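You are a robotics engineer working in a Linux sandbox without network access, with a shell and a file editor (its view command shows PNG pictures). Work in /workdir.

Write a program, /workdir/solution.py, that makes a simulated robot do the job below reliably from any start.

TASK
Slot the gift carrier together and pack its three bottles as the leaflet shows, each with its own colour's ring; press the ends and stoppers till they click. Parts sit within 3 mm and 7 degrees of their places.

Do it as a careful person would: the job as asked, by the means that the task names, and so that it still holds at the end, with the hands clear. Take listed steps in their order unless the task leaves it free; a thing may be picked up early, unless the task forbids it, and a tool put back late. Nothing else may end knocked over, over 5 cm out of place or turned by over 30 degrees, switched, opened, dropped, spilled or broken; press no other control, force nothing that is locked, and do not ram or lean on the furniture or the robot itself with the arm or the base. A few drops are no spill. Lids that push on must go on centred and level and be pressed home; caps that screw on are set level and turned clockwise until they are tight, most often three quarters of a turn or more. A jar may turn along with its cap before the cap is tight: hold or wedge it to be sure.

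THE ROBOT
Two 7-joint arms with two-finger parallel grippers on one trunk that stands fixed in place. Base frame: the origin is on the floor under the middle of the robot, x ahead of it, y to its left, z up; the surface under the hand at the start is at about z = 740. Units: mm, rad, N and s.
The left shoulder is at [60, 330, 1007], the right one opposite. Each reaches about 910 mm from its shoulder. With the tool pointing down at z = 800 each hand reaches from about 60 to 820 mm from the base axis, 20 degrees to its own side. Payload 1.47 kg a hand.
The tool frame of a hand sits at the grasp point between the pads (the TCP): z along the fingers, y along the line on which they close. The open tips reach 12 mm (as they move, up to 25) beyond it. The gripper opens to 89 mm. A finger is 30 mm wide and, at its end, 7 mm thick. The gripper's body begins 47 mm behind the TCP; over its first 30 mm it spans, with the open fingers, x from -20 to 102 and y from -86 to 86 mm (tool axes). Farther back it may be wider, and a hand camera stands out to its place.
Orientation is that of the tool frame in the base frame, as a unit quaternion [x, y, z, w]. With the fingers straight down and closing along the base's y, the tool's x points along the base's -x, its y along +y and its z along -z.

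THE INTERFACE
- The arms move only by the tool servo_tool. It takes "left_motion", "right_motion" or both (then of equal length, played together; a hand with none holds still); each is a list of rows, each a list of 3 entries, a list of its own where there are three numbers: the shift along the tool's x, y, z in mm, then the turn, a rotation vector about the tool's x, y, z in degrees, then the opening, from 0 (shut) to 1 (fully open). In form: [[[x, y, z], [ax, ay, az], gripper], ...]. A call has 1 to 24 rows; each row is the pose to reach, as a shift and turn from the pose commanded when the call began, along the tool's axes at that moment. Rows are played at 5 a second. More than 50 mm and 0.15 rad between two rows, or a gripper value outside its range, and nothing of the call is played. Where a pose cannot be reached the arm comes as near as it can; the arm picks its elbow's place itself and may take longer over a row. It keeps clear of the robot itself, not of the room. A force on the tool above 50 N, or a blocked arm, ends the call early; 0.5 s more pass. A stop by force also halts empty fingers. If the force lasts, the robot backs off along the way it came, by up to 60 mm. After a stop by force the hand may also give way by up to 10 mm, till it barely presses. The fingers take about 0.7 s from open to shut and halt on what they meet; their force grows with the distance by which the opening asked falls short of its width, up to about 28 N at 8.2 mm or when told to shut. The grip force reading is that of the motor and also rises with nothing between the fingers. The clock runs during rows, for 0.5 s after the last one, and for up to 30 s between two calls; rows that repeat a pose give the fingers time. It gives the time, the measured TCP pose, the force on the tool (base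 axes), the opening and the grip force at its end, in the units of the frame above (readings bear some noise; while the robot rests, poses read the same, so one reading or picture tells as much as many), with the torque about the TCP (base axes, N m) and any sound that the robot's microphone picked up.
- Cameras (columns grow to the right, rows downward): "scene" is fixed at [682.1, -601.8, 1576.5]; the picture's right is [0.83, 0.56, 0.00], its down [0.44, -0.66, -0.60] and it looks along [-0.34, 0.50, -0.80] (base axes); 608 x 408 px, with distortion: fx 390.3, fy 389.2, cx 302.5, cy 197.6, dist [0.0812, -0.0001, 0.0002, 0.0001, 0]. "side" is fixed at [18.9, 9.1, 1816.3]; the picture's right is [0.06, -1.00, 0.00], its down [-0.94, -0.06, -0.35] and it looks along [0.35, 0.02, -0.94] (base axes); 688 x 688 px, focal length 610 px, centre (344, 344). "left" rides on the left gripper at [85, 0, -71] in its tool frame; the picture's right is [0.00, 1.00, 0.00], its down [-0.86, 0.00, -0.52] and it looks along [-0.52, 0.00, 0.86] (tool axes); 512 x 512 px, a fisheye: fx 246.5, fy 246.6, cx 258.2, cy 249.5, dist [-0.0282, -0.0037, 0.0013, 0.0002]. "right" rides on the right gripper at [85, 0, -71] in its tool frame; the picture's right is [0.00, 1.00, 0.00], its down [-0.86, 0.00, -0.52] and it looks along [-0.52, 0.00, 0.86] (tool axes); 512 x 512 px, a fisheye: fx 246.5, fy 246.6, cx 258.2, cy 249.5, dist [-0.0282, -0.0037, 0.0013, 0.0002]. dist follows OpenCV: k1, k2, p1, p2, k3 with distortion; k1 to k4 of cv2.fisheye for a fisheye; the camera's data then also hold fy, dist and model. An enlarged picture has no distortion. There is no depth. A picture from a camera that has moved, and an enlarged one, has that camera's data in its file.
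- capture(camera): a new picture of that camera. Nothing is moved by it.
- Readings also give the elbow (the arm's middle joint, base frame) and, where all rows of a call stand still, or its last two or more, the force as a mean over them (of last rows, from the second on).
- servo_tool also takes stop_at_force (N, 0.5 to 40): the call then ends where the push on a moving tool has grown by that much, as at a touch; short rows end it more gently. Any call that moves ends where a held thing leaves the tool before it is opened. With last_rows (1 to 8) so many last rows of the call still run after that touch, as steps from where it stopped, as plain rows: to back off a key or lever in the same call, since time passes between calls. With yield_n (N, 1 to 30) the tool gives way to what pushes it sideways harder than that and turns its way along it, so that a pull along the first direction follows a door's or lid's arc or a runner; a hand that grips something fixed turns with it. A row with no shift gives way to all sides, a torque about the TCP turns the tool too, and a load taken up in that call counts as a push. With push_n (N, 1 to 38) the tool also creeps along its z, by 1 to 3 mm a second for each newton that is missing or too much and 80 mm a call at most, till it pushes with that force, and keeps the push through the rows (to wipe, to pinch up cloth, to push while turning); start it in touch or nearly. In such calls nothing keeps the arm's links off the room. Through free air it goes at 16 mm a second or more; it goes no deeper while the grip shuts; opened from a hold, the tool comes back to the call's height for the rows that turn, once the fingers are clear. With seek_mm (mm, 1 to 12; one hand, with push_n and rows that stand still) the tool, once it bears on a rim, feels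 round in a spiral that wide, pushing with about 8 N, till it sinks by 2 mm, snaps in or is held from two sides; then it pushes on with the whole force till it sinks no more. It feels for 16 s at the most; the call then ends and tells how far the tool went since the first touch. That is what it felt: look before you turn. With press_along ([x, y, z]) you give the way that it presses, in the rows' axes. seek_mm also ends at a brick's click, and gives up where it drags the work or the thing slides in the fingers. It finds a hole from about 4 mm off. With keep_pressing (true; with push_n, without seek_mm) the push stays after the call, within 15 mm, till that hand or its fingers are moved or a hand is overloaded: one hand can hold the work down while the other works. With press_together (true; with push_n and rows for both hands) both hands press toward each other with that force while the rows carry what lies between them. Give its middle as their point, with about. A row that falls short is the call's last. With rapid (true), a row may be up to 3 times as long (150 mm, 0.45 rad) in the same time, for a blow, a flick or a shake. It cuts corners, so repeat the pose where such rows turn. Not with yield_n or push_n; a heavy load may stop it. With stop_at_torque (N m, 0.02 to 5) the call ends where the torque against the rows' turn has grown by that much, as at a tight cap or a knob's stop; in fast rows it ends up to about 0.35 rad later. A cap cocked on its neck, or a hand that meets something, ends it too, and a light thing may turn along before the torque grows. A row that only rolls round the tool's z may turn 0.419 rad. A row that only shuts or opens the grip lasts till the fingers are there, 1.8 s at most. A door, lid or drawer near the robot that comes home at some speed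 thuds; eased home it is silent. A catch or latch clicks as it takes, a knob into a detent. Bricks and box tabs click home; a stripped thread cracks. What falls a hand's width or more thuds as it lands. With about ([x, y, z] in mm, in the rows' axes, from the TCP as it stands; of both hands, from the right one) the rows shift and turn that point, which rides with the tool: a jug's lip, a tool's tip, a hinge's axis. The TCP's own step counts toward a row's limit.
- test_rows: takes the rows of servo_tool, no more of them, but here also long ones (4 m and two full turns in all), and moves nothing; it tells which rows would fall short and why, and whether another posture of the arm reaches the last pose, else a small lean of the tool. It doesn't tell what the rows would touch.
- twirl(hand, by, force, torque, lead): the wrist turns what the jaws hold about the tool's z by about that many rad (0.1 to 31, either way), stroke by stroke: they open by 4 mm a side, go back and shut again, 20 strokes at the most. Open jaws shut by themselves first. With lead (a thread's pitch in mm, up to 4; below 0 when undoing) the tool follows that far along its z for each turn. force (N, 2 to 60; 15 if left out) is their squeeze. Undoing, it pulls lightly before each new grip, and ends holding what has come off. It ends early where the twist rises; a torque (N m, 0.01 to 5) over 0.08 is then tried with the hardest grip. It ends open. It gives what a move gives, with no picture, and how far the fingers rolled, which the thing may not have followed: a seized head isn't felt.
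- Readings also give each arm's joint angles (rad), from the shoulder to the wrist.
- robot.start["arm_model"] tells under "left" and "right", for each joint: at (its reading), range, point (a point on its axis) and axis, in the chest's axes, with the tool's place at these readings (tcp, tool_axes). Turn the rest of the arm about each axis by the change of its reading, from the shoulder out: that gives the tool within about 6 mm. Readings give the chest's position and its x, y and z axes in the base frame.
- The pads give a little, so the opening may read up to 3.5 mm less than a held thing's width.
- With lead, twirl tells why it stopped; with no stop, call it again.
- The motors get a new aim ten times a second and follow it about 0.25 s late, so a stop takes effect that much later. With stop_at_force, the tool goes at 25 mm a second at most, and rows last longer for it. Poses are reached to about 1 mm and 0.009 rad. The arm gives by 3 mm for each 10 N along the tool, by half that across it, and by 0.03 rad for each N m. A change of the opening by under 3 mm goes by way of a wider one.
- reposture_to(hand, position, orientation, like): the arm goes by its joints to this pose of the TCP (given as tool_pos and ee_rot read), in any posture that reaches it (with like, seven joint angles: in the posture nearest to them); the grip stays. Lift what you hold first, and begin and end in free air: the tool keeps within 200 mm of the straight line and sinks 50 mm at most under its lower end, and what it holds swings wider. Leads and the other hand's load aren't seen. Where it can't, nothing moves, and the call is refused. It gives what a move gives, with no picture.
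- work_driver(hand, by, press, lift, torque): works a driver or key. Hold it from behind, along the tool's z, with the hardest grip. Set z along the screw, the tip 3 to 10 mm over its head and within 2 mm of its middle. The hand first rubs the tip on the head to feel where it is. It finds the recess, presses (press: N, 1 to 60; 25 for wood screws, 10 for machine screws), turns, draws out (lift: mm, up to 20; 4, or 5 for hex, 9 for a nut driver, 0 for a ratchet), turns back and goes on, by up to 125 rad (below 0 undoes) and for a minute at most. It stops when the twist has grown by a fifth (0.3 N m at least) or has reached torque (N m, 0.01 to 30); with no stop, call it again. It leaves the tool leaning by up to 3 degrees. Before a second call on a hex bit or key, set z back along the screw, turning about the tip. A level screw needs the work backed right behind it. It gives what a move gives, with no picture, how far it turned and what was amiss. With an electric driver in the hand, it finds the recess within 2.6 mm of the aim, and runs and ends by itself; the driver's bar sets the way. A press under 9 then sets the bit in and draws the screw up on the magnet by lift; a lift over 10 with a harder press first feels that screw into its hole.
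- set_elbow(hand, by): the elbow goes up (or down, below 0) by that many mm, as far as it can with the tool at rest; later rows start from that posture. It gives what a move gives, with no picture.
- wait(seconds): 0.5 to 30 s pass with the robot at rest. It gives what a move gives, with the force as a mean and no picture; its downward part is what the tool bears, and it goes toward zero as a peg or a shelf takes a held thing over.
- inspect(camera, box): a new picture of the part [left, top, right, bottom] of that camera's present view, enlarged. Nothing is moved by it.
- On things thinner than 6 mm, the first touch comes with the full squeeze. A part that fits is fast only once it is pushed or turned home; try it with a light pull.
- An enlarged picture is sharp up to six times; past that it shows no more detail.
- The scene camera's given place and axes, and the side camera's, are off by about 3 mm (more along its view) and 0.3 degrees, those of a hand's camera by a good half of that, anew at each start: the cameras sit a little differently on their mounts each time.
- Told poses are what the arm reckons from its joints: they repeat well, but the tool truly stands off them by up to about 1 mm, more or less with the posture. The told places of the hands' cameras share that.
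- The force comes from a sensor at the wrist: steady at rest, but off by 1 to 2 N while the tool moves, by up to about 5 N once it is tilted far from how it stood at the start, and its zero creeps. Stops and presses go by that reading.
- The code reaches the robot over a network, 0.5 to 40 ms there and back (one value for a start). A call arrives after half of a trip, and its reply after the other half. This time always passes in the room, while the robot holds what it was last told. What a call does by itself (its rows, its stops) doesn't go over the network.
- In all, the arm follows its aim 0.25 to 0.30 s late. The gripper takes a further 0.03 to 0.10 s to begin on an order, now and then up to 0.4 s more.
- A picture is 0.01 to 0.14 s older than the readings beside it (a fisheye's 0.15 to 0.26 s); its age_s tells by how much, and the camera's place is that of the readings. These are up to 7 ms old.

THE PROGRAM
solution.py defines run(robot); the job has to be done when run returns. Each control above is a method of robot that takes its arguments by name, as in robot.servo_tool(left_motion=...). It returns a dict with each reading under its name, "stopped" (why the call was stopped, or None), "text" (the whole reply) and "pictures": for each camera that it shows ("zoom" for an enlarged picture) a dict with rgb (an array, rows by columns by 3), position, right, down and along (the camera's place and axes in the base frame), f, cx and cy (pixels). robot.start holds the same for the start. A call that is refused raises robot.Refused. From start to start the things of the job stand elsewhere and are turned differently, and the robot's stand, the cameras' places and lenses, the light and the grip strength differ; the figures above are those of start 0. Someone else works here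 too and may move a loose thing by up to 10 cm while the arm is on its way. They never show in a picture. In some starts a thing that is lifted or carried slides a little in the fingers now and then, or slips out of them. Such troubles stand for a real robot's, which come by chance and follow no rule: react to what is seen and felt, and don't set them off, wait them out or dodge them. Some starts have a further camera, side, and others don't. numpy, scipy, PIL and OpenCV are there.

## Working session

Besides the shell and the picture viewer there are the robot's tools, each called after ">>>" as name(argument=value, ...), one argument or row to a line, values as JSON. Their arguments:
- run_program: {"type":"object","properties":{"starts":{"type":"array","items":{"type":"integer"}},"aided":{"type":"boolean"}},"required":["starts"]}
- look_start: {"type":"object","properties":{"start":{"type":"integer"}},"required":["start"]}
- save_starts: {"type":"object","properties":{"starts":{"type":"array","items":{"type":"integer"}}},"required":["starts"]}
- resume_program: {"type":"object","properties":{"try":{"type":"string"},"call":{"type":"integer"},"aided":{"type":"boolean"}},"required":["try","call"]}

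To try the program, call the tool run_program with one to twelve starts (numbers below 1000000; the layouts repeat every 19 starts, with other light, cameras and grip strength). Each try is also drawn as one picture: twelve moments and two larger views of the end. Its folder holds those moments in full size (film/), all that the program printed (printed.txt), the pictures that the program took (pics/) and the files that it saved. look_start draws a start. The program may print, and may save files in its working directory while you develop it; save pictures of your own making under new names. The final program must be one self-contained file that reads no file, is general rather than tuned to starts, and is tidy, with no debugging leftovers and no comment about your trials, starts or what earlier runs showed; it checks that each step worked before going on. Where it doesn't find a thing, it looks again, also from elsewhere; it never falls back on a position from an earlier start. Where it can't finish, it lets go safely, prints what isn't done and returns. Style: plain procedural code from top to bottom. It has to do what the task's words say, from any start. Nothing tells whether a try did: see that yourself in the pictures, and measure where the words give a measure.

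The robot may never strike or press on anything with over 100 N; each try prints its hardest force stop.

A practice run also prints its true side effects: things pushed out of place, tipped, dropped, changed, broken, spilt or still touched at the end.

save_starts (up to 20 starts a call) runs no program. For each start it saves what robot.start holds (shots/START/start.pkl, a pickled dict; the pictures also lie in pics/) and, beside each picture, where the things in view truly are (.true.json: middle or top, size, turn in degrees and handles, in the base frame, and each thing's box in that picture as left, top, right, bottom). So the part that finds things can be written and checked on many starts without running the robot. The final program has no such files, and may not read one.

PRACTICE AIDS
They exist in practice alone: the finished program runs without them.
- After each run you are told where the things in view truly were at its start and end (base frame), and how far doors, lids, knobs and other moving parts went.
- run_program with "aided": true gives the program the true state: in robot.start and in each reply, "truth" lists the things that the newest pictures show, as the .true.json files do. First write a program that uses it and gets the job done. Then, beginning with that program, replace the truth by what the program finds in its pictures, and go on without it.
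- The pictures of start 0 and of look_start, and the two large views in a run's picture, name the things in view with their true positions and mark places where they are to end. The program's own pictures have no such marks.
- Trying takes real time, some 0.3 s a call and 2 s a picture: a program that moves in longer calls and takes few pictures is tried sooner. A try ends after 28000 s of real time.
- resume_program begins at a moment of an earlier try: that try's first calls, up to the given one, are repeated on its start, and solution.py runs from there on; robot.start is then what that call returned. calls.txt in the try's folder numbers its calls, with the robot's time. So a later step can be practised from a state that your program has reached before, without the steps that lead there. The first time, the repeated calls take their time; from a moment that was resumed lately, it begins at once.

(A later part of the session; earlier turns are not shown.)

>>> run_program(
  starts=[171,172,173,174,175,176,177,178,179,180,181,182],
)

```text
start 171: the program ran to its end; ended at 870 s after 462 calls; force stops 0; side effects: none; picture: runs/044_start171/film.png
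truly, at the start (base frame, mm): carrier floor middle [338.0, 83.0, 748.0], turned -81.0 degrees; carrier side middle [279.0, 368.0, 771.0], turned -92.0 degrees; carrier divider middle [477.0, 366.0, 772.0], turned -92.0 degrees; handle peg middle [528.0, 80.0, 757.0], turned 109.0 degrees; carrier side middle [324.0, 366.0, 771.0], turned -92.0 degrees; carrier divider middle [476.0, 320.0, 772.0], turned -92.0 degrees; handle peg middle [230.0, 145.0, 757.0], turned 160.0 degrees; handle bar middle [365.0, 64.0, 762.0], turned 56.0 degrees; red gift bottle middle [383.0, -297.0, 821.0], turned -130.0 degrees; red neck ring middle [381.0, -430.0, 746.0], turned -171.0 degrees; yellow gift bottle middle [480.0, -315.0, 821.0], turned -90.0 degrees; yellow neck ring middle [385.0, -155.0, 752.0], turned -90.0 degrees; blue gift bottle middle [480.0, -155.0, 821.0], turned -90.0 degrees; blue neck ring middle [602.0, -311.0, 746.0], turned 39.0 degrees; carrier end middle [480.0, 462.0, 853.0], turned -92.0 degrees; carrier end middle [479.0, 414.0, 853.0], turned -92.0 degrees
truly, at the end (base frame, mm): carrier floor middle [338.0, 81.0, 748.0], turned -81.0 degrees; carrier side middle [369.0, 86.0, 789.0], turned -81.0 degrees; carrier divider middle [333.0, 112.0, 800.0], turned -81.0 degrees; handle peg middle [320.0, 186.0, 943.0], turned -151.0 degrees; carrier side middle [308.0, 76.0, 789.0], turned 99.0 degrees; carrier divider middle [344.0, 51.0, 800.0], turned -81.0 degrees; handle peg middle [355.0, -24.0, 943.0], turned -125.0 degrees; handle bar middle [338.0, 81.0, 938.0], turned -81.0 degrees; red gift bottle middle [328.0, 143.0, 831.0], turned -105.0 degrees; red neck ring middle [329.0, 142.0, 870.0], turned -118.0 degrees; yellow gift bottle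 middle [339.0, 82.0, 831.0], turned -5.0 degrees; yellow neck ring middle [339.0, 82.0, 870.0], turned -128.0 degrees; blue gift bottle middle [349.0, 19.0, 831.0], turned -110.0 degrees; blue neck ring middle [349.0, 18.0, 870.0], turned 140.0 degrees; carrier end middle [353.0, -12.0, 852.0], turned -81.0 degrees; carrier end middle [322.0, 174.0, 852.0], turned -80.0 degrees

start 172: the program ran to its end; ended at 924 s after 502 calls; force stops 0; side effects: none; picture: runs/044_start172/film.png
truly, at the start (base frame, mm): carrier floor middle [548.0, 107.0, 748.0], turned -86.0 degrees; carrier side middle [427.0, 395.0, 771.0], turned -90.0 degrees; carrier divider middle [625.0, 399.0, 772.0], turned -90.0 degrees; handle peg middle [381.0, 391.0, 757.0], turned -133.0 degrees; carrier side middle [472.0, 395.0, 771.0], turned -90.0 degrees; carrier divider middle [625.0, 353.0, 772.0], turned -90.0 degrees; handle peg middle [748.0, 341.0, 757.0], turned 79.0 degrees; handle bar middle [504.0, 174.0, 762.0], turned -18.0 degrees; red gift bottle middle [669.0, 0.0, 815.0], turned -24.0 degrees; red neck ring middle [528.0, -182.0, 752.0], turned -149.0 degrees; yellow gift bottle middle [624.0, -233.0, 821.0], turned 68.0 degrees; yellow neck ring middle [507.0, -84.0, 752.0], turned -179.0 degrees; blue gift bottle middle [613.0, -114.0, 821.0], turned -180.0 degrees; blue neck ring middle [597.0, -386.0, 746.0], turned -40.0 degrees; carrier end middle [625.0, 495.0, 853.0], turned -90.0 degrees; carrier end middle [625.0, 447.0, 853.0], turned -90.0 degrees
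truly, at the end (base frame, mm): carrier floor middle [548.0, 106.0, 748.0], turned -86.0 degrees; carrier side middle [579.0, 108.0, 789.0], turned 94.0 degrees; carrier divider middle [550.0, 75.0, 800.0], turned -86.0 degrees; handle peg middle [541.0, 211.0, 943.0], turned -58.0 degrees; carrier side middle [517.0, 104.0, 789.0], turned 94.0 degrees; carrier divider middle [546.0, 137.0, 800.0], turned -86.0 degrees; handle peg middle [555.0, -2.0, 943.0], turned -5.0 degrees; handle bar middle [548.0, 105.0, 938.0], turned 94.0 degrees; red gift bottle middle [544.0, 167.0, 831.0], turned 114.0 degrees; red neck ring middle [544.0, 167.0, 870.0], turned -25.0 degrees; yellow gift bottle middle [549.0, 107.0, 831.0], turned 132.0 degrees; yellow neck ring middle [550.0, 105.0, 870.0], turned -24.0 degrees; blue gift bottle middle [553.0, 45.0, 831.0], turned 139.0 degrees; blue neck ring middle [553.0, 44.0, 870.0], turned 21.0 degrees; carrier end middle [554.0, 11.0, 852.0], turned -87.0 degrees; carrier end middle [541.0, 200.0, 852.0], turned -86.0 degrees

start 173: the program ran to its end; ended at 880 s after 460 calls; force stops 0; side effects: none; picture: runs/044_start173/film.png
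truly, at the start (base frame, mm): carrier floor middle [530.0, 30.0, 748.0], turned -89.0 degrees; carrier side middle [427.0, 295.0, 771.0], turned -90.0 degrees; carrier divider middle [625.0, 299.0, 772.0], turned -90.0 degrees; handle peg middle [363.0, 325.0, 757.0], turned 59.0 degrees; carrier side middle [472.0, 295.0, 771.0], turned -90.0 degrees; carrier divider middle [625.0, 253.0, 772.0], turned -90.0 degrees; handle peg middle [374.0, 236.0, 757.0], turned -75.0 degrees; handle bar middle [431.0, 19.0, 746.0], turned 78.0 degrees; red gift bottle middle [757.0, -314.0, 815.0], turned -55.0 degrees; red neck ring middle [493.0, -376.0, 752.0], turned 29.0 degrees; yellow gift bottle middle [625.0, -286.0, 821.0], turned -32.0 degrees; yellow neck ring middle [646.0, -376.0, 752.0], turned -131.0 degrees; blue gift bottle middle [639.0, 49.0, 815.0], turned 71.0 degrees; blue neck ring middle [619.0, -200.0, 752.0], turned -80.0 degrees; carrier end middle [625.0, 395.0, 853.0], turned -90.0 degrees; carrier end middle [625.0, 347.0, 853.0], turned -90.0 degrees
truly, at the end (base frame, mm): carrier floor middle [530.0, 30.0, 748.0], turned -88.0 degrees; carrier side middle [562.0, 30.0, 789.0], turned -88.0 degrees; carrier divider middle [530.0, 61.0, 800.0], turned 92.0 degrees; handle peg middle [534.0, -77.0, 943.0], turned -25.0 degrees; carrier side middle [500.0, 28.0, 789.0], turned -88.0 degrees; carrier divider middle [532.0, -2.0, 800.0], turned -88.0 degrees; handle peg middle [527.0, 136.0, 943.0], turned 13.0 degrees; handle bar middle [530.0, 29.0, 938.0], turned 92.0 degrees; red gift bottle middle [528.0, 92.0, 831.0], turned 34.0 degrees; red neck ring middle [528.0, 91.0, 870.0], turned 179.0 degrees; yellow gift bottle middle [531.0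, 31.0, 831.0], turned 44.0 degrees; yellow neck ring middle [531.0, 30.0, 870.0], turned -22.0 degrees; blue gift bottle middle [534.0, -32.0, 831.0], turned 13.0 degrees; blue neck ring middle [534.0, -32.0, 870.0], turned -77.0 degrees; carrier end middle [533.0, -65.0, 852.0], turned -88.0 degrees; carrier end middle [527.0, 124.0, 852.0], turned -88.0 degrees

start 174: the program ran to its end; ended at 1000 s after 501 calls; force stops 0; side effects: none; picture: runs/044_start174/film.png
truly, at the start (base frame, mm): carrier floor middle [590.0, 76.0, 748.0], turned -92.0 degrees; carrier side middle [480.0, 369.0, 771.0], turned -92.0 degrees; carrier divider middle [678.0, 368.0, 772.0], turned -92.0 degrees; handle peg middle [484.0, 164.0, 757.0], turned -7.0 degrees; carrier side middle [525.0, 368.0, 771.0], turned -92.0 degrees; carrier divider middle [677.0, 322.0, 772.0], turned -92.0 degrees; handle peg middle [869.0, 332.0, 757.0], turned -171.0 degrees; handle bar middle [575.0, 164.0, 762.0], turned -100.0 degrees; red gift bottle middle [808.0, -212.0, 815.0], turned 94.0 degrees; red neck ring middle [500.0, -278.0, 752.0], turned -53.0 degrees; yellow gift bottle middle [706.0, 4.0, 815.0], turned -21.0 degrees; yellow neck ring middle [725.0, 168.0, 746.0], turned 27.0 degrees; blue gift bottle middle [696.0, 82.0, 815.0], turned -89.0 degrees; blue neck ring middle [595.0, -209.0, 752.0], turned -84.0 degrees; carrier end middle [680.0, 464.0, 853.0], turned -92.0 degrees; carrier end middle [679.0, 416.0, 853.0], turned -92.0 degrees
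truly, at the end (base frame, mm): carrier floor middle [590.0, 76.0, 748.0], turned -91.0 degrees; carrier side middle [622.0, 75.0, 789.0], turned 89.0 degrees; carrier divider middle [590.0, 44.0, 800.0], turned -91.0 degrees; handle peg middle [593.0, 183.0, 943.0], turned 25.0 degrees; carrier side middle [560.0, 76.0, 789.0], turned 89.0 degrees; carrier divider middle [592.0, 106.0, 800.0], turned -91.0 degrees; handle peg middle [588.0, -30.0, 943.0], turned 131.0 degrees; handle bar middle [590.0, 76.0, 938.0], turned -91.0 degrees; red gift bottle middle [593.0, 138.0, 831.0], turned 168.0 degrees; red neck ring middle [592.0, 137.0, 870.0], turned -53.0 degrees; yellow gift bottle middle [591.0, 75.0, 831.0], turned -73.0 degrees; yellow neck ring middle [591.0, 75.0, 870.0], turned -76.0 degrees; blue gift bottle middle [590.0, 13.0, 831.0], turned -151.0 degrees; blue neck ring middle [590.0, 13.0, 870.0], turned -12.0 degrees; carrier end middle [588.0, -19.0, 852.0], turned -91.0 degrees; carrier end middle [592.0, 170.0, 852.0], turned -91.0 degrees

start 175: the program ran to its end; ended at 830 s after 451 calls; force stops 0; side effects: none; picture: runs/044_start175/film.png
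truly, at the start (base frame, mm): carrier floor middle [438.0, 67.0, 748.0], turned -91.0 degrees; carrier side middle [327.0, 345.0, 771.0], turned -90.0 degrees; carrier divider middle [525.0, 349.0, 772.0], turned -90.0 degrees; handle peg middle [273.0, 451.0, 757.0], turned 22.0 degrees; carrier side middle [372.0, 345.0, 771.0], turned -90.0 degrees; carrier divider middle [525.0, 303.0, 772.0], turned -90.0 degrees; handle peg middle [338.0, 152.0, 757.0], turned -95.0 degrees; handle bar middle [372.0, 191.0, 746.0], turned -179.0 degrees; red gift bottle middle [323.0, 80.0, 815.0], turned -57.0 degrees; red neck ring middle [303.0, -2.0, 746.0], turned 8.0 degrees; yellow gift bottle middle [513.0, -221.0, 821.0], turned 164.0 degrees; yellow neck ring middle [340.0, -434.0, 746.0], turned -27.0 degrees; blue gift bottle middle [412.0, -210.0, 821.0], turned 180.0 degrees; blue neck ring middle [581.0, -45.0, 746.0], turned 105.0 degrees; carrier end middle [525.0, 445.0, 853.0], turned -90.0 degrees; carrier end middle [525.0, 397.0, 853.0], turned -90.0 degrees
truly, at the end (base frame, mm): carrier floor middle [438.0, 69.0, 748.0], turned -91.0 degrees; carrier side middle [469.0, 68.0, 789.0], turned 89.0 degrees; carrier divider middle [439.0, 100.0, 800.0], turned -91.0 degrees; handle peg middle [437.0, -38.0, 943.0], turned -100.0 degrees; carrier side middle [407.0, 69.0, 789.0], turned 89.0 degrees; carrier divider middle [438.0, 38.0, 800.0], turned -91.0 degrees; handle peg middle [439.0, 175.0, 943.0], turned -60.0 degrees; handle bar middle [438.0, 68.0, 938.0], turned -91.0 degrees; red gift bottle middle [440.0, 130.0, 831.0], turned 17.0 degrees; red neck ring middle [441.0, 131.0, 870.0], turned -40.0 degrees; yellow gift bottle middle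 [439.0, 69.0, 831.0], turned -138.0 degrees; yellow neck ring middle [439.0, 68.0, 870.0], turned 33.0 degrees; blue gift bottle middle [437.0, 7.0, 831.0], turned 179.0 degrees; blue neck ring middle [437.0, 9.0, 870.0], turned 105.0 degrees; carrier end middle [436.0, -26.0, 852.0], turned -91.0 degrees; carrier end middle [439.0, 163.0, 852.0], turned -91.0 degrees

start 176: the program ran to its end; ended at 791 s after 436 calls; force stops 0; side effects: none; picture: runs/044_start176/film.png
truly, at the start (base frame, mm): carrier floor middle [492.0, 0.0, 748.0], turned 117.0 degrees; carrier side middle [427.0, 295.0, 771.0], turned -90.0 degrees; carrier divider middle [625.0, 299.0, 772.0], turned -90.0 degrees; handle peg middle [368.0, 184.0, 757.0], turned 3.0 degrees; carrier side middle [472.0, 295.0, 771.0], turned -90.0 degrees; carrier divider middle [625.0, 253.0, 772.0], turned -90.0 degrees; handle peg middle [620.0, 13.0, 757.0], turned 136.0 degrees; handle bar middle [527.0, 295.0, 762.0], turned -90.0 degrees; red gift bottle middle [617.0, -280.0, 821.0], turned -89.0 degrees; red neck ring middle [489.0, -369.0, 752.0], turned 144.0 degrees; yellow gift bottle middle [618.0, -360.0, 821.0], turned -89.0 degrees; yellow neck ring middle [648.0, -93.0, 746.0], turned 129.0 degrees; blue gift bottle middle [504.0, -205.0, 821.0], turned -45.0 degrees; blue neck ring middle [752.0, -242.0, 746.0], turned -58.0 degrees; carrier end middle [625.0, 395.0, 853.0], turned -90.0 degrees; carrier end middle [625.0, 347.0, 853.0], turned -90.0 degrees
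truly, at the end (base frame, mm): carrier floor middle [424.0, 13.0, 748.0], turned 104.0 degrees; carrier side middle [455.0, 20.0, 789.0], turned -76.0 degrees; carrier divider middle [417.0, 43.0, 800.0], turned -76.0 degrees; handle peg middle [449.0, -90.0, 943.0], turned -52.0 degrees; carrier side middle [394.0, 5.0, 789.0], turned -76.0 degrees; carrier divider middle [432.0, -18.0, 800.0], turned -76.0 degrees; handle peg middle [399.0, 117.0, 943.0], turned -117.0 degrees; handle bar middle [424.0, 13.0, 938.0], turned -76.0 degrees; red gift bottle middle [410.0, 73.0, 831.0], turned 14.0 degrees; red neck ring middle [411.0, 72.0, 870.0], turned -53.0 degrees; yellow gift bottle middle [425.0, 13.0, 831.0], turned -1.0 degrees; yellow neck ring middle [426.0, 12.0, 870.0], turned 125.0 degrees; blue gift bottle middle [439.0, -49.0, 831.0], turned 179.0 degrees; blue neck ring middle [439.0, -48.0, 870.0], turned -153.0 degrees; carrier end middle [446.0, -79.0, 852.0], turned -76.0 degrees; carrier end middle [402.0, 104.0, 852.0], turned -76.0 degrees

start 177: the program ran to its end; ended at 889 s after 471 calls; force stops 0; side effects: none; picture: runs/044_start177/film.png
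truly, at the start (base frame, mm): carrier floor middle [595.0, -95.0, 748.0], turned -90.0 degrees; carrier side middle [477.0, 195.0, 771.0], turned -90.0 degrees; carrier divider middle [675.0, 199.0, 772.0], turned -90.0 degrees; handle peg middle [717.0, -129.0, 757.0], turned -73.0 degrees; carrier side middle [522.0, 195.0, 771.0], turned -90.0 degrees; carrier divider middle [675.0, 153.0, 772.0], turned -90.0 degrees; handle peg middle [440.0, -83.0, 757.0], turned 124.0 degrees; handle bar middle [516.0, -52.0, 746.0], turned 73.0 degrees; red gift bottle middle [571.0, -328.0, 821.0], turned -98.0 degrees; red neck ring middle [559.0, -564.0, 746.0], turned 75.0 degrees; yellow gift bottle middle [680.0, -465.0, 821.0], turned -90.0 degrees; yellow neck ring middle [706.0, -213.0, 746.0], turned 150.0 degrees; blue gift bottle middle [680.0, -305.0, 821.0], turned -90.0 degrees; blue neck ring middle [463.0, -203.0, 746.0], turned 62.0 degrees; carrier end middle [675.0, 295.0, 853.0], turned -90.0 degrees; carrier end middle [675.0, 247.0, 853.0], turned -90.0 degrees
truly, at the end (base frame, mm): carrier floor middle [595.0, -95.0, 748.0], turned -90.0 degrees; carrier side middle [626.0, -95.0, 789.0], turned -90.0 degrees; carrier divider middle [595.0, -64.0, 800.0], turned -90.0 degrees; handle peg middle [596.0, -202.0, 943.0], turned -172.0 degrees; carrier side middle [564.0, -95.0, 789.0], turned -90.0 degrees; carrier divider middle [595.0, -126.0, 800.0], turned -90.0 degrees; handle peg middle [594.0, 11.0, 943.0], turned -131.0 degrees; handle bar middle [595.0, -96.0, 938.0], turned -90.0 degrees; red gift bottle middle [594.0, -33.0, 831.0], turned -7.0 degrees; red neck ring middle [596.0, -32.0, 870.0], turned -120.0 degrees; yellow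 gift bottle middle [595.0, -95.0, 831.0], turned 0.0 degrees; yellow neck ring middle [595.0, -95.0, 870.0], turned -91.0 degrees; blue gift bottle middle [595.0, -157.0, 831.0], turned -180.0 degrees; blue neck ring middle [595.0, -157.0, 870.0], turned -105.0 degrees; carrier end middle [594.0, 0.0, 852.0], turned -90.0 degrees; carrier end middle [595.0, -189.0, 852.0], turned -90.0 degrees

start 178: the program ran to its end; ended at 996 s after 498 calls; force stops 0; side effects: none; picture: runs/044_start178/film.png
truly, at the start (base frame, mm): carrier floor middle [627.0, 15.0, 748.0], turned -90.0 degrees; carrier side middle [472.0, 317.0, 771.0], turned -97.0 degrees; carrier divider middle [669.0, 295.0, 772.0], turned -97.0 degrees; handle peg middle [601.0, -127.0, 757.0], turned -133.0 degrees; carrier side middle [517.0, 311.0, 771.0], turned -97.0 degrees; carrier divider middle [663.0, 250.0, 772.0], turned -97.0 degrees; handle peg middle [718.0, 5.0, 757.0], turned -23.0 degrees; handle bar middle [608.0, 77.0, 762.0], turned -3.0 degrees; red gift bottle middle [518.0, -15.0, 815.0], turned 116.0 degrees; red neck ring middle [566.0, -462.0, 746.0], turned -105.0 degrees; yellow gift bottle middle [680.0, -365.0, 821.0], turned -90.0 degrees; yellow neck ring middle [728.0, -444.0, 746.0], turned 179.0 degrees; blue gift bottle middle [664.0, -245.0, 821.0], turned 42.0 degrees; blue neck ring middle [467.0, -108.0, 746.0], turned 121.0 degrees; carrier end middle [681.0, 391.0, 853.0], turned -97.0 degrees; carrier end middle [675.0, 343.0, 853.0], turned -97.0 degrees
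truly, at the end (base frame, mm): carrier floor middle [571.0, 15.0, 748.0], turned -90.0 degrees; carrier side middle [603.0, 15.0, 789.0], turned 90.0 degrees; carrier divider middle [572.0, -16.0, 800.0], turned -90.0 degrees; handle peg middle [571.0, -91.0, 943.0], turned -155.0 degrees; carrier side middle [541.0, 16.0, 789.0], turned 90.0 degrees; carrier divider middle [572.0, 46.0, 800.0], turned -91.0 degrees; handle peg middle [573.0, 123.0, 943.0], turned 70.0 degrees; handle bar middle [572.0, 16.0, 938.0], turned 89.0 degrees; red gift bottle middle [573.0, 78.0, 831.0], turned 160.0 degrees; red neck ring middle [574.0, 77.0, 870.0], turned 62.0 degrees; yellow gift bottle middle [572.0, 16.0, 831.0], turned -16.0 degrees; yellow neck ring middle [572.0, 15.0, 870.0], turned -2.0 degrees; blue gift bottle middle [572.0, -47.0, 831.0], turned -49.0 degrees; blue neck ring middle [572.0, -48.0, 870.0], turned 152.0 degrees; carrier end middle [571.0, -79.0, 852.0], turned -91.0 degrees; carrier end middle [572.0, 110.0, 852.0], turned -91.0 degrees

start 179: the program ran to its end; ended at 1289 s after 635 calls; force stops 0; side effects: none; picture: runs/044_start179/film.png
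truly, at the start (base frame, mm): carrier floor middle [537.0, 32.0, 748.0], turned -173.0 degrees; carrier side middle [378.0, 318.0, 771.0], turned -93.0 degrees; carrier divider middle [576.0, 311.0, 772.0], turned -93.0 degrees; handle peg middle [491.0, 295.0, 763.0], turned 47.0 degrees; carrier side middle [423.0, 315.0, 771.0], turned -93.0 degrees; carrier divider middle [573.0, 265.0, 772.0], turned -93.0 degrees; handle peg middle [591.0, 124.0, 757.0], turned 113.0 degrees; handle bar middle [334.0, 369.0, 748.0], turned -92.0 degrees; red gift bottle middle [716.0, -341.0, 815.0], turned 32.0 degrees; red neck ring middle [465.0, -431.0, 746.0], turned -97.0 degrees; yellow gift bottle middle [600.0, -313.0, 821.0], turned -113.0 degrees; yellow neck ring middle [566.0, -229.0, 752.0], turned -19.0 degrees; blue gift bottle middle [580.0, -155.0, 821.0], turned -90.0 degrees; blue neck ring middle [436.0, -225.0, 752.0], turned -130.0 degrees; carrier end middle [581.0, 407.0, 853.0], turned -93.0 degrees; carrier end middle [578.0, 359.0, 853.0], turned -93.0 degrees
truly, at the end (base frame, mm): carrier floor middle [540.0, 33.0, 748.0], turned -173.0 degrees; carrier side middle [544.0, 2.0, 789.0], turned -173.0 degrees; carrier divider middle [571.0, 37.0, 800.0], turned -173.0 degrees; handle peg middle [645.0, 46.0, 943.0], turned 48.0 degrees; carrier side middle [536.0, 64.0, 789.0], turned -173.0 degrees; carrier divider middle [509.0, 29.0, 800.0], turned -173.0 degrees; handle peg middle [433.0, 21.0, 943.0], turned -103.0 degrees; handle bar middle [539.0, 33.0, 938.0], turned 7.0 degrees; red gift bottle middle [602.0, 41.0, 831.0], turned 39.0 degrees; red neck ring middle [601.0, 40.0, 870.0], turned -32.0 degrees; yellow gift bottle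 middle [541.0, 33.0, 831.0], turned -91.0 degrees; yellow neck ring middle [541.0, 31.0, 870.0], turned 3.0 degrees; blue gift bottle middle [479.0, 26.0, 831.0], turned 82.0 degrees; blue neck ring middle [479.0, 25.0, 870.0], turned -137.0 degrees; carrier end middle [446.0, 22.0, 852.0], turned -173.0 degrees; carrier end middle [633.0, 45.0, 852.0], turned -173.0 degrees

start 180: the program ran to its end; ended at 835 s after 470 calls; force stops 0; side effects: none; picture: runs/044_start180/film.png
truly, at the start (base frame, mm): carrier floor middle [392.0, -124.0, 748.0], turned -175.0 degrees; carrier side middle [327.0, 245.0, 771.0], turned -90.0 degrees; carrier divider middle [525.0, 249.0, 772.0], turned -90.0 degrees; handle peg middle [564.0, -44.0, 757.0], turned 159.0 degrees; carrier side middle [372.0, 245.0, 771.0], turned -90.0 degrees; carrier divider middle [525.0, 203.0, 772.0], turned -90.0 degrees; handle peg middle [569.0, -6.0, 757.0], turned -91.0 degrees; handle bar middle [580.0, 413.0, 746.0], turned -21.0 degrees; red gift bottle middle [530.0, -335.0, 821.0], turned -90.0 degrees; red neck ring middle [426.0, -491.0, 746.0], turned 144.0 degrees; yellow gift bottle middle [530.0, -415.0, 821.0], turned -90.0 degrees; yellow neck ring middle [461.0, -359.0, 752.0], turned 77.0 degrees; blue gift bottle middle [530.0, -255.0, 821.0], turned -90.0 degrees; blue neck ring middle [658.0, -351.0, 746.0], turned -101.0 degrees; carrier end middle [525.0, 345.0, 853.0], turned -90.0 degrees; carrier end middle [525.0, 297.0, 853.0], turned -90.0 degrees
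truly, at the end (base frame, mm): carrier floor middle [391.0, -123.0, 748.0], turned -175.0 degrees; carrier side middle [394.0, -155.0, 789.0], turned -175.0 degrees; carrier divider middle [422.0, -121.0, 800.0], turned -175.0 degrees; handle peg middle [286.0, -134.0, 943.0], turned -99.0 degrees; carrier side middle [388.0, -93.0, 789.0], turned 5.0 degrees; carrier divider middle [361.0, -127.0, 800.0], turned -175.0 degrees; handle peg middle [498.0, -113.0, 943.0], turned -179.0 degrees; handle bar middle [392.0, -123.0, 938.0], turned -175.0 degrees; red gift bottle middle [452.0, -117.0, 831.0], turned -40.0 degrees; red neck ring middle [454.0, -117.0, 870.0], turned -124.0 degrees; yellow gift bottle middle [392.0, -123.0, 831.0], turned -55.0 degrees; yellow neck ring middle [392.0, -123.0, 870.0], turned 110.0 degrees; blue gift bottle middle [330.0, -129.0, 831.0], turned -159.0 degrees; blue neck ring middle [330.0, -129.0, 870.0], turned 49.0 degrees; carrier end middle [297.0, -132.0, 852.0], turned -175.0 degrees; carrier end middle [485.0, -115.0, 852.0], turned -175.0 degrees

start 181: the program ran to its end; ended at 941 s after 515 calls; force stops 0; side effects: none; picture: runs/044_start181/film.png
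truly, at the start (base frame, mm): carrier floor middle [413.0, 69.0, 748.0], turned -177.0 degrees; carrier side middle [317.0, 341.0, 771.0], turned -89.0 degrees; carrier divider middle [515.0, 350.0, 772.0], turned -89.0 degrees; handle peg middle [646.0, 466.0, 757.0], turned -58.0 degrees; carrier side middle [362.0, 342.0, 771.0], turned -89.0 degrees; carrier divider middle [516.0, 304.0, 772.0], turned -89.0 degrees; handle peg middle [253.0, 350.0, 757.0], turned 28.0 degrees; handle bar middle [267.0, 71.0, 746.0], turned -92.0 degrees; red gift bottle middle [539.0, -227.0, 821.0], turned 73.0 degrees; red neck ring middle [445.0, -237.0, 752.0], turned -96.0 degrees; yellow gift bottle middle [530.0, -315.0, 821.0], turned -90.0 degrees; yellow neck ring middle [359.0, -52.0, 746.0], turned 73.0 degrees; blue gift bottle middle [520.0, -36.0, 815.0], turned 102.0 degrees; blue neck ring middle [331.0, -269.0, 752.0], turned -12.0 degrees; carrier end middle [513.0, 446.0, 853.0], turned -89.0 degrees; carrier end middle [514.0, 398.0, 853.0], turned -89.0 degrees
truly, at the end (base frame, mm): carrier floor middle [419.0, 73.0, 748.0], turned 180.0 degrees; carrier side middle [419.0, 42.0, 789.0], turned 180.0 degrees; carrier divider middle [388.0, 73.0, 800.0], turned 179.0 degrees; handle peg middle [525.0, 72.0, 943.0], turned -75.0 degrees; carrier side middle [420.0, 104.0, 789.0], turned 0.0 degrees; carrier divider middle [450.0, 73.0, 800.0], turned 179.0 degrees; handle peg middle [312.0, 73.0, 943.0], turned -153.0 degrees; handle bar middle [419.0, 73.0, 938.0], turned 180.0 degrees; red gift bottle middle [482.0, 72.0, 831.0], turned 87.0 degrees; red neck ring middle [480.0, 73.0, 870.0], turned -158.0 degrees; yellow gift bottle middle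 [420.0, 73.0, 831.0], turned -76.0 degrees; yellow neck ring middle [420.0, 72.0, 870.0], turned 118.0 degrees; blue gift bottle middle [357.0, 73.0, 831.0], turned -35.0 degrees; blue neck ring middle [358.0, 74.0, 870.0], turned -60.0 degrees; carrier end middle [325.0, 73.0, 852.0], turned 180.0 degrees; carrier end middle [514.0, 73.0, 852.0], turned 180.0 degrees

start 182: the program ran to its end; ended at 833 s after 449 calls; force stops 0; side effects: none; picture: runs/044_start182/film.png
truly, at the start (base frame, mm): carrier floor middle [444.0, 64.0, 748.0], turned -90.0 degrees; carrier side middle [322.0, 348.0, 771.0], turned -92.0 degrees; carrier divider middle [520.0, 345.0, 772.0], turned -92.0 degrees; handle peg middle [707.0, 307.0, 757.0], turned 105.0 degrees; carrier side middle [367.0, 347.0, 771.0], turned -92.0 degrees; carrier divider middle [518.0, 299.0, 772.0], turned -92.0 degrees; handle peg middle [307.0, 60.0, 757.0], turned 31.0 degrees; handle bar middle [421.0, 345.0, 762.0], turned -92.0 degrees; red gift bottle middle [451.0, -152.0, 821.0], turned 58.0 degrees; red neck ring middle [434.0, -449.0, 746.0], turned 68.0 degrees; yellow gift bottle middle [530.0, -315.0, 821.0], turned -90.0 degrees; yellow neck ring middle [572.0, 109.0, 746.0], turned -116.0 degrees; blue gift bottle middle [319.0, -32.0, 815.0], turned -166.0 degrees; blue neck ring middle [341.0, -434.0, 746.0], turned 93.0 degrees; carrier end middle [523.0, 441.0, 853.0], turned -92.0 degrees; carrier end middle [521.0, 393.0, 853.0], turned -92.0 degrees
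truly, at the end (base frame, mm): carrier floor middle [444.0, 65.0, 748.0], turned -90.0 degrees; carrier side middle [475.0, 64.0, 789.0], turned 90.0 degrees; carrier divider middle [444.0, 33.0, 800.0], turned -90.0 degrees; handle peg middle [443.0, -42.0, 943.0], turned -64.0 degrees; carrier side middle [413.0, 64.0, 789.0], turned 90.0 degrees; carrier divider middle [444.0, 96.0, 800.0], turned -90.0 degrees; handle peg middle [444.0, 171.0, 943.0], turned 168.0 degrees; handle bar middle [444.0, 65.0, 938.0], turned 90.0 degrees; red gift bottle middle [444.0, 126.0, 831.0], turned 163.0 degrees; red neck ring middle [445.0, 125.0, 870.0], turned 111.0 degrees; yellow gift bottle middle [445.0, 65.0, 831.0], turned -15.0 degrees; yellow neck ring middle [445.0, 65.0, 870.0], turned 165.0 degrees; blue gift bottle middle [445.0, 2.0, 831.0], turned -166.0 degrees; blue neck ring middle [445.0, 2.0, 870.0], turned -175.0 degrees; carrier end middle [444.0, -30.0, 852.0], turned -90.0 degrees; carrier end middle [444.0, 159.0, 852.0], turned -90.0 degrees
```

```bash
cd /workdir && cp solution.py dev/keep/solution_044_final.py; for d in runs/044_*; do echo "$d: $(cat $d/printed.txt | head -3)"; done; cat dev/ends.py; python3 dev/ends.py 044
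```

```text
runs/044_start171: 
runs/044_start172: 
runs/044_start173: 
runs/044_start174: 
runs/044_start175: 
runs/044_start176: 
runs/044_start177: 
runs/044_start178: 
runs/044_start179: 
runs/044_start180: 
runs/044_start181: 
runs/044_start182: 
import sys, glob, os
from PIL import Image, ImageDraw
runs = sorted(glob.glob(f'runs/{sys.argv[1]}_start*'), key=lambda r: int(r.split('start')[1]))
if len(sys.argv) > 2: runs = [r for r in runs if r.split('start')[1] in sys.argv[2:]]
W = 400
cols = 4
rows = (2 * len(runs) + cols - 1) // cols
im = Image.new('RGB', (W * cols, W * rows))
for i, r in enumerate(runs):
    ps = sorted(glob.glob(r + '/pics/*zoom.png'))[-2:]
    for j, p in enumerate(ps):
        k = 2 * i + j
        a = Image.open(p).convert('RGB'); a.thumbnail((W, W))
        ImageDraw.Draw(a).text((4, 4), r.split('/')[1] + ' ' + os.path.basename(p), fill=(255, 0, 255))
        im.paste(a, (W * (k % cols), W * (k // cols)))
im.save('v/a.png')
```

View /workdir/v/a.png

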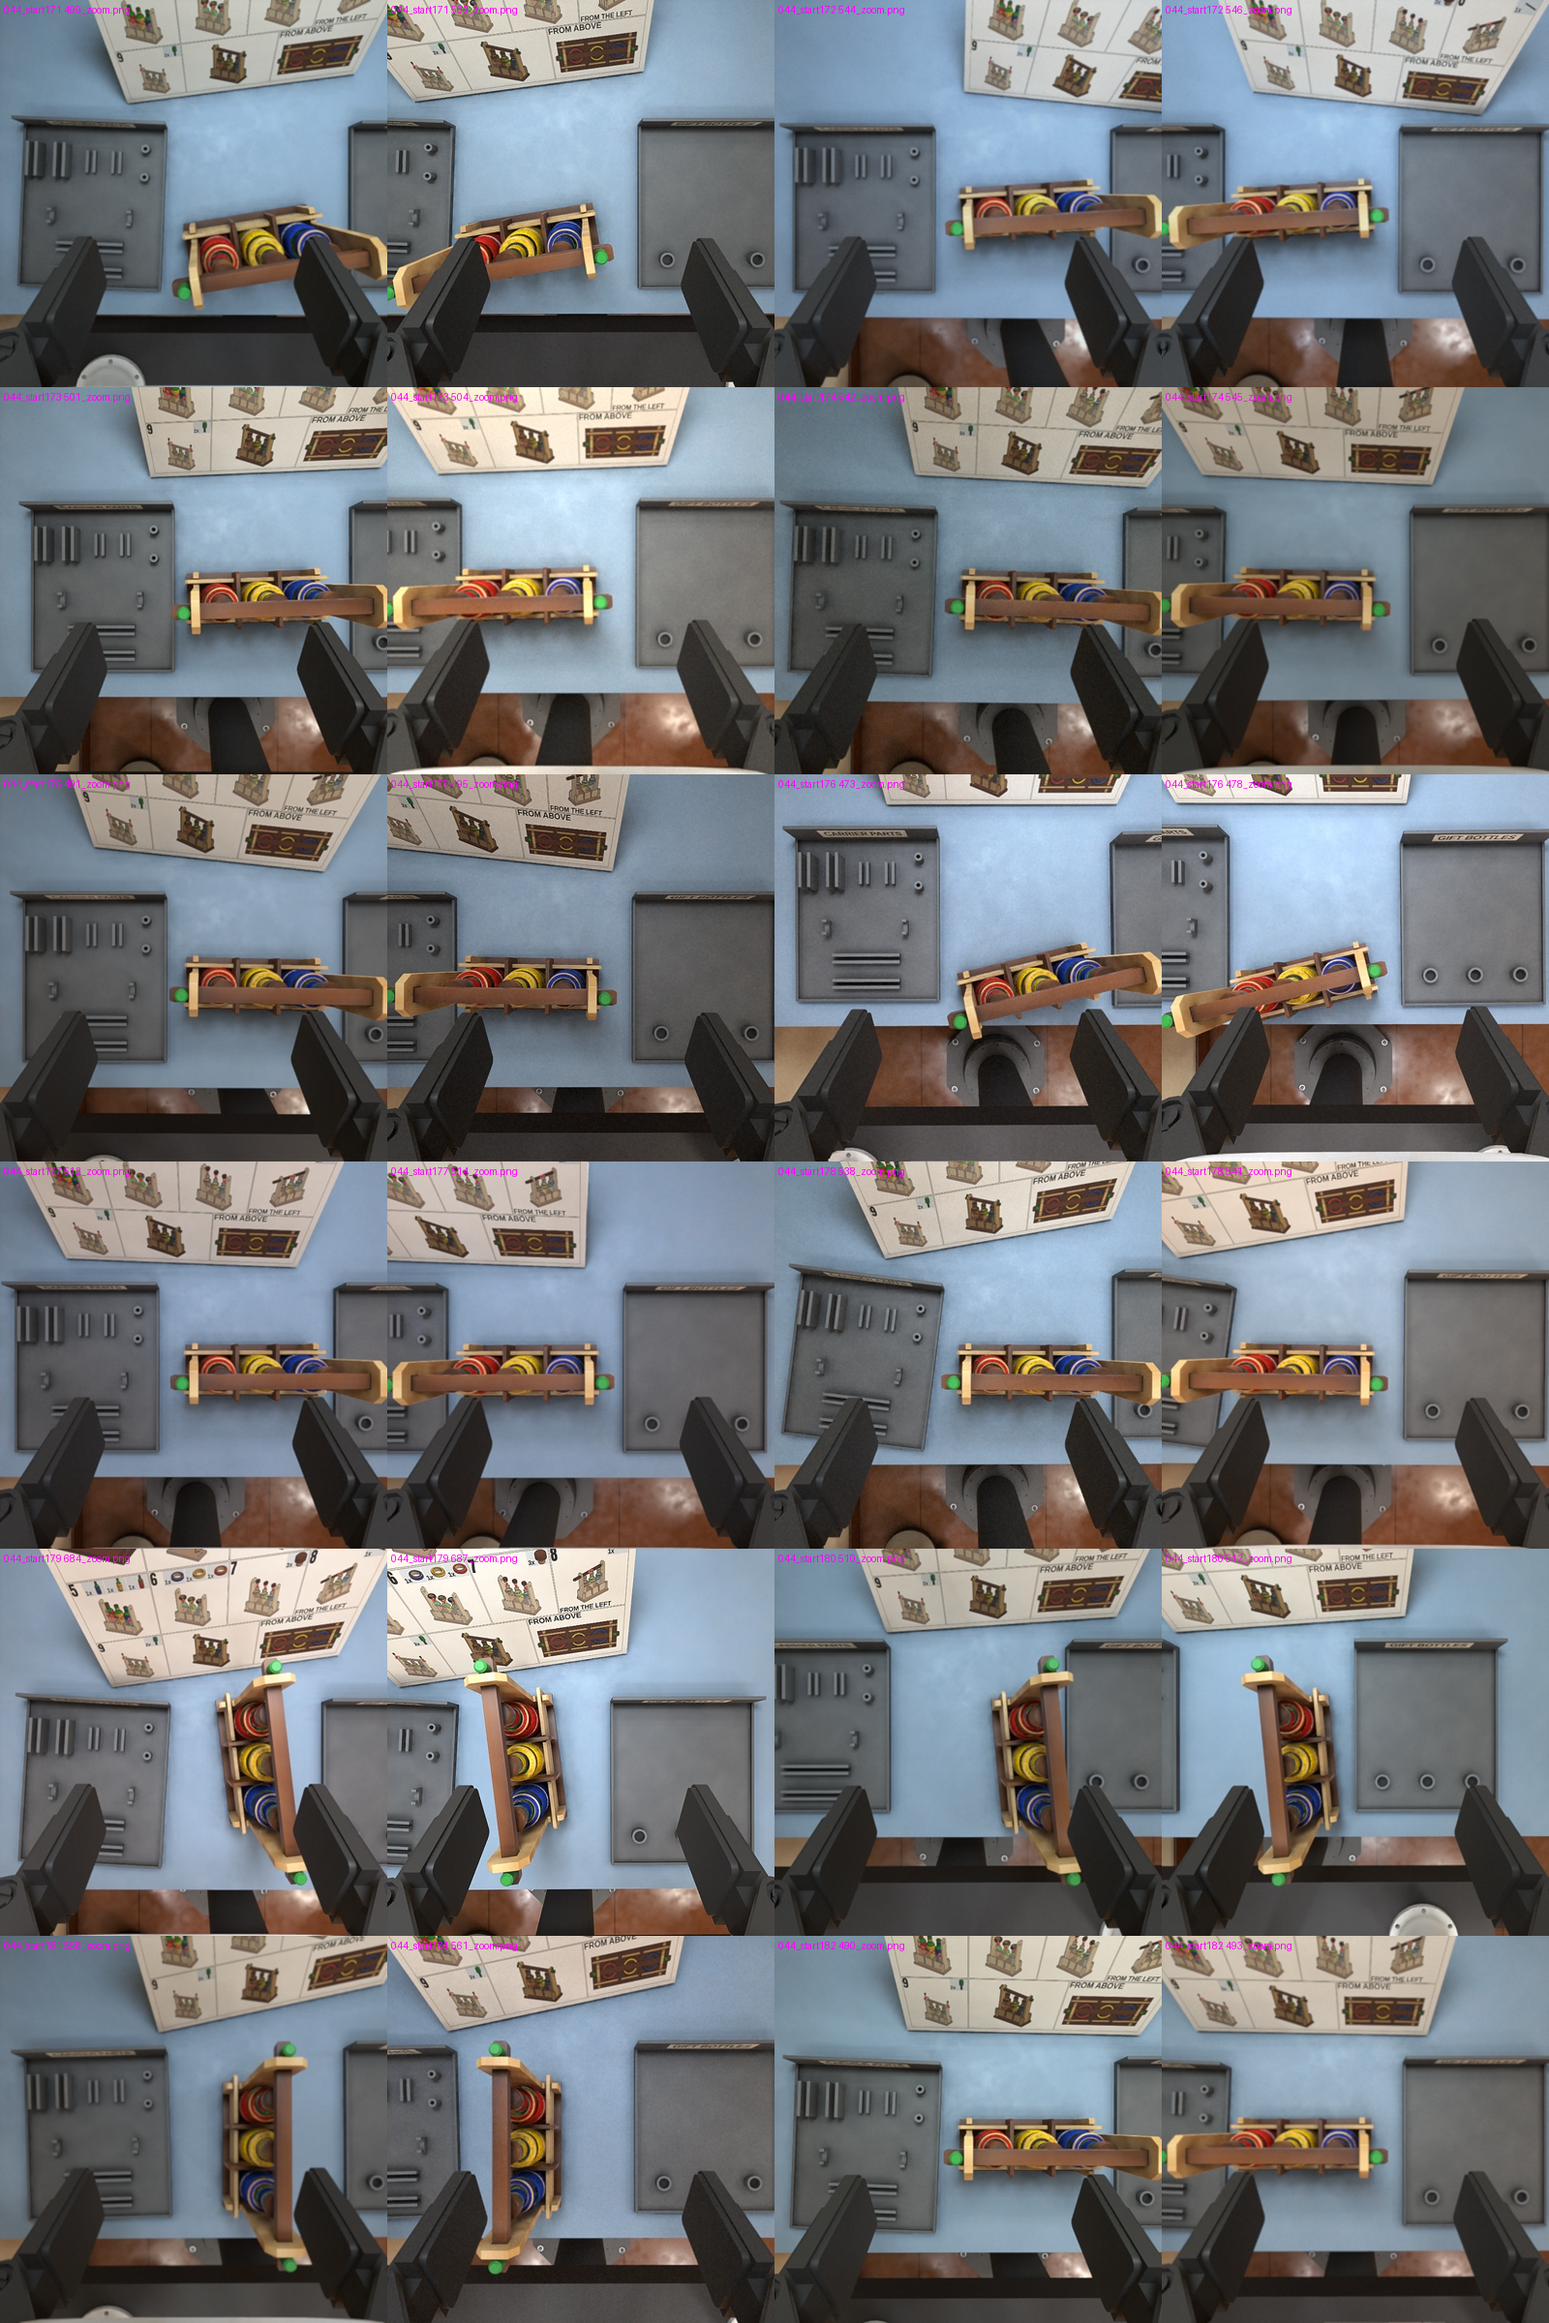

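```bash
cd /workdir && head -5 runs/044_start179/calls.txt | cut -c1-250; cat dev/slips.py | head -30; for d in runs/044_*; do echo "$d $(grep -ci 'click\|snap' $d/calls.txt) $(grep -ci 'thud' $d/calls.txt) $(grep -ci 'left the\|slip' $d/calls.txt)"; done
```

```text
1 1.6 s servo_tool
2 2.9 s servo_tool
3 8.4 s servo_tool
4 9.7 s servo_tool
5 9.7 s capture
"""real slips out: time since grasp, place"""
import glob,re,os
for d in sorted(glob.glob('/workdir/runs/0*_start*')):
    if not os.path.exists(d+'/log.txt'): continue
    t=open(d+'/log.txt').read()
    if 'DROPPED' in t or 'TEST' in t: continue
    step=None; held=None
    for l in t.split('\n'):
        if l.startswith(('STEP','ASIDE')): step=' '.join(l.split()[:3])[:26]; held=None
        m=re.match(r'\s+\. (\d+) (\w) n(\d+)(.*?)\[([^\]]*)\] lag.* w ([\d.]+) g ([\d.]+)(.*)',l)
        if not m: continue
        tt,h,n,lim,pos,w,g,rest=m.groups(); w=float(w); g=float(g); p=[float(x) for x in pos.split()]
        if held and held[0]==h and w<1.5 and g>5:
            print(os.path.basename(d),step,'dt',int(tt)-held[1],'calls',held[3]+1,'from',[round(x) for x in held[2]],'at',[round(x) for x in p],lim.strip(),'thud' if 'thud' in rest else ''); held=None
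        elif not held and w>3 and g>15: held=[h,int(tt),p,0]
        elif held and held[0]==h and g<3: held=None
        elif held: held[3]+=1
runs/044_start171 0 0 0
runs/044_start172 0 0 0
runs/044_start173 0 0 0
runs/044_start174 0 0 0
runs/044_start175 0 0 0
runs/044_start176 0 0 0
runs/044_start177 0 0 0
runs/044_start178 0 0 0
runs/044_start179 0 0 0
runs/044_start180 0 0 0
runs/044_start181 0 0 0
runs/044_start182 0 0 0
```

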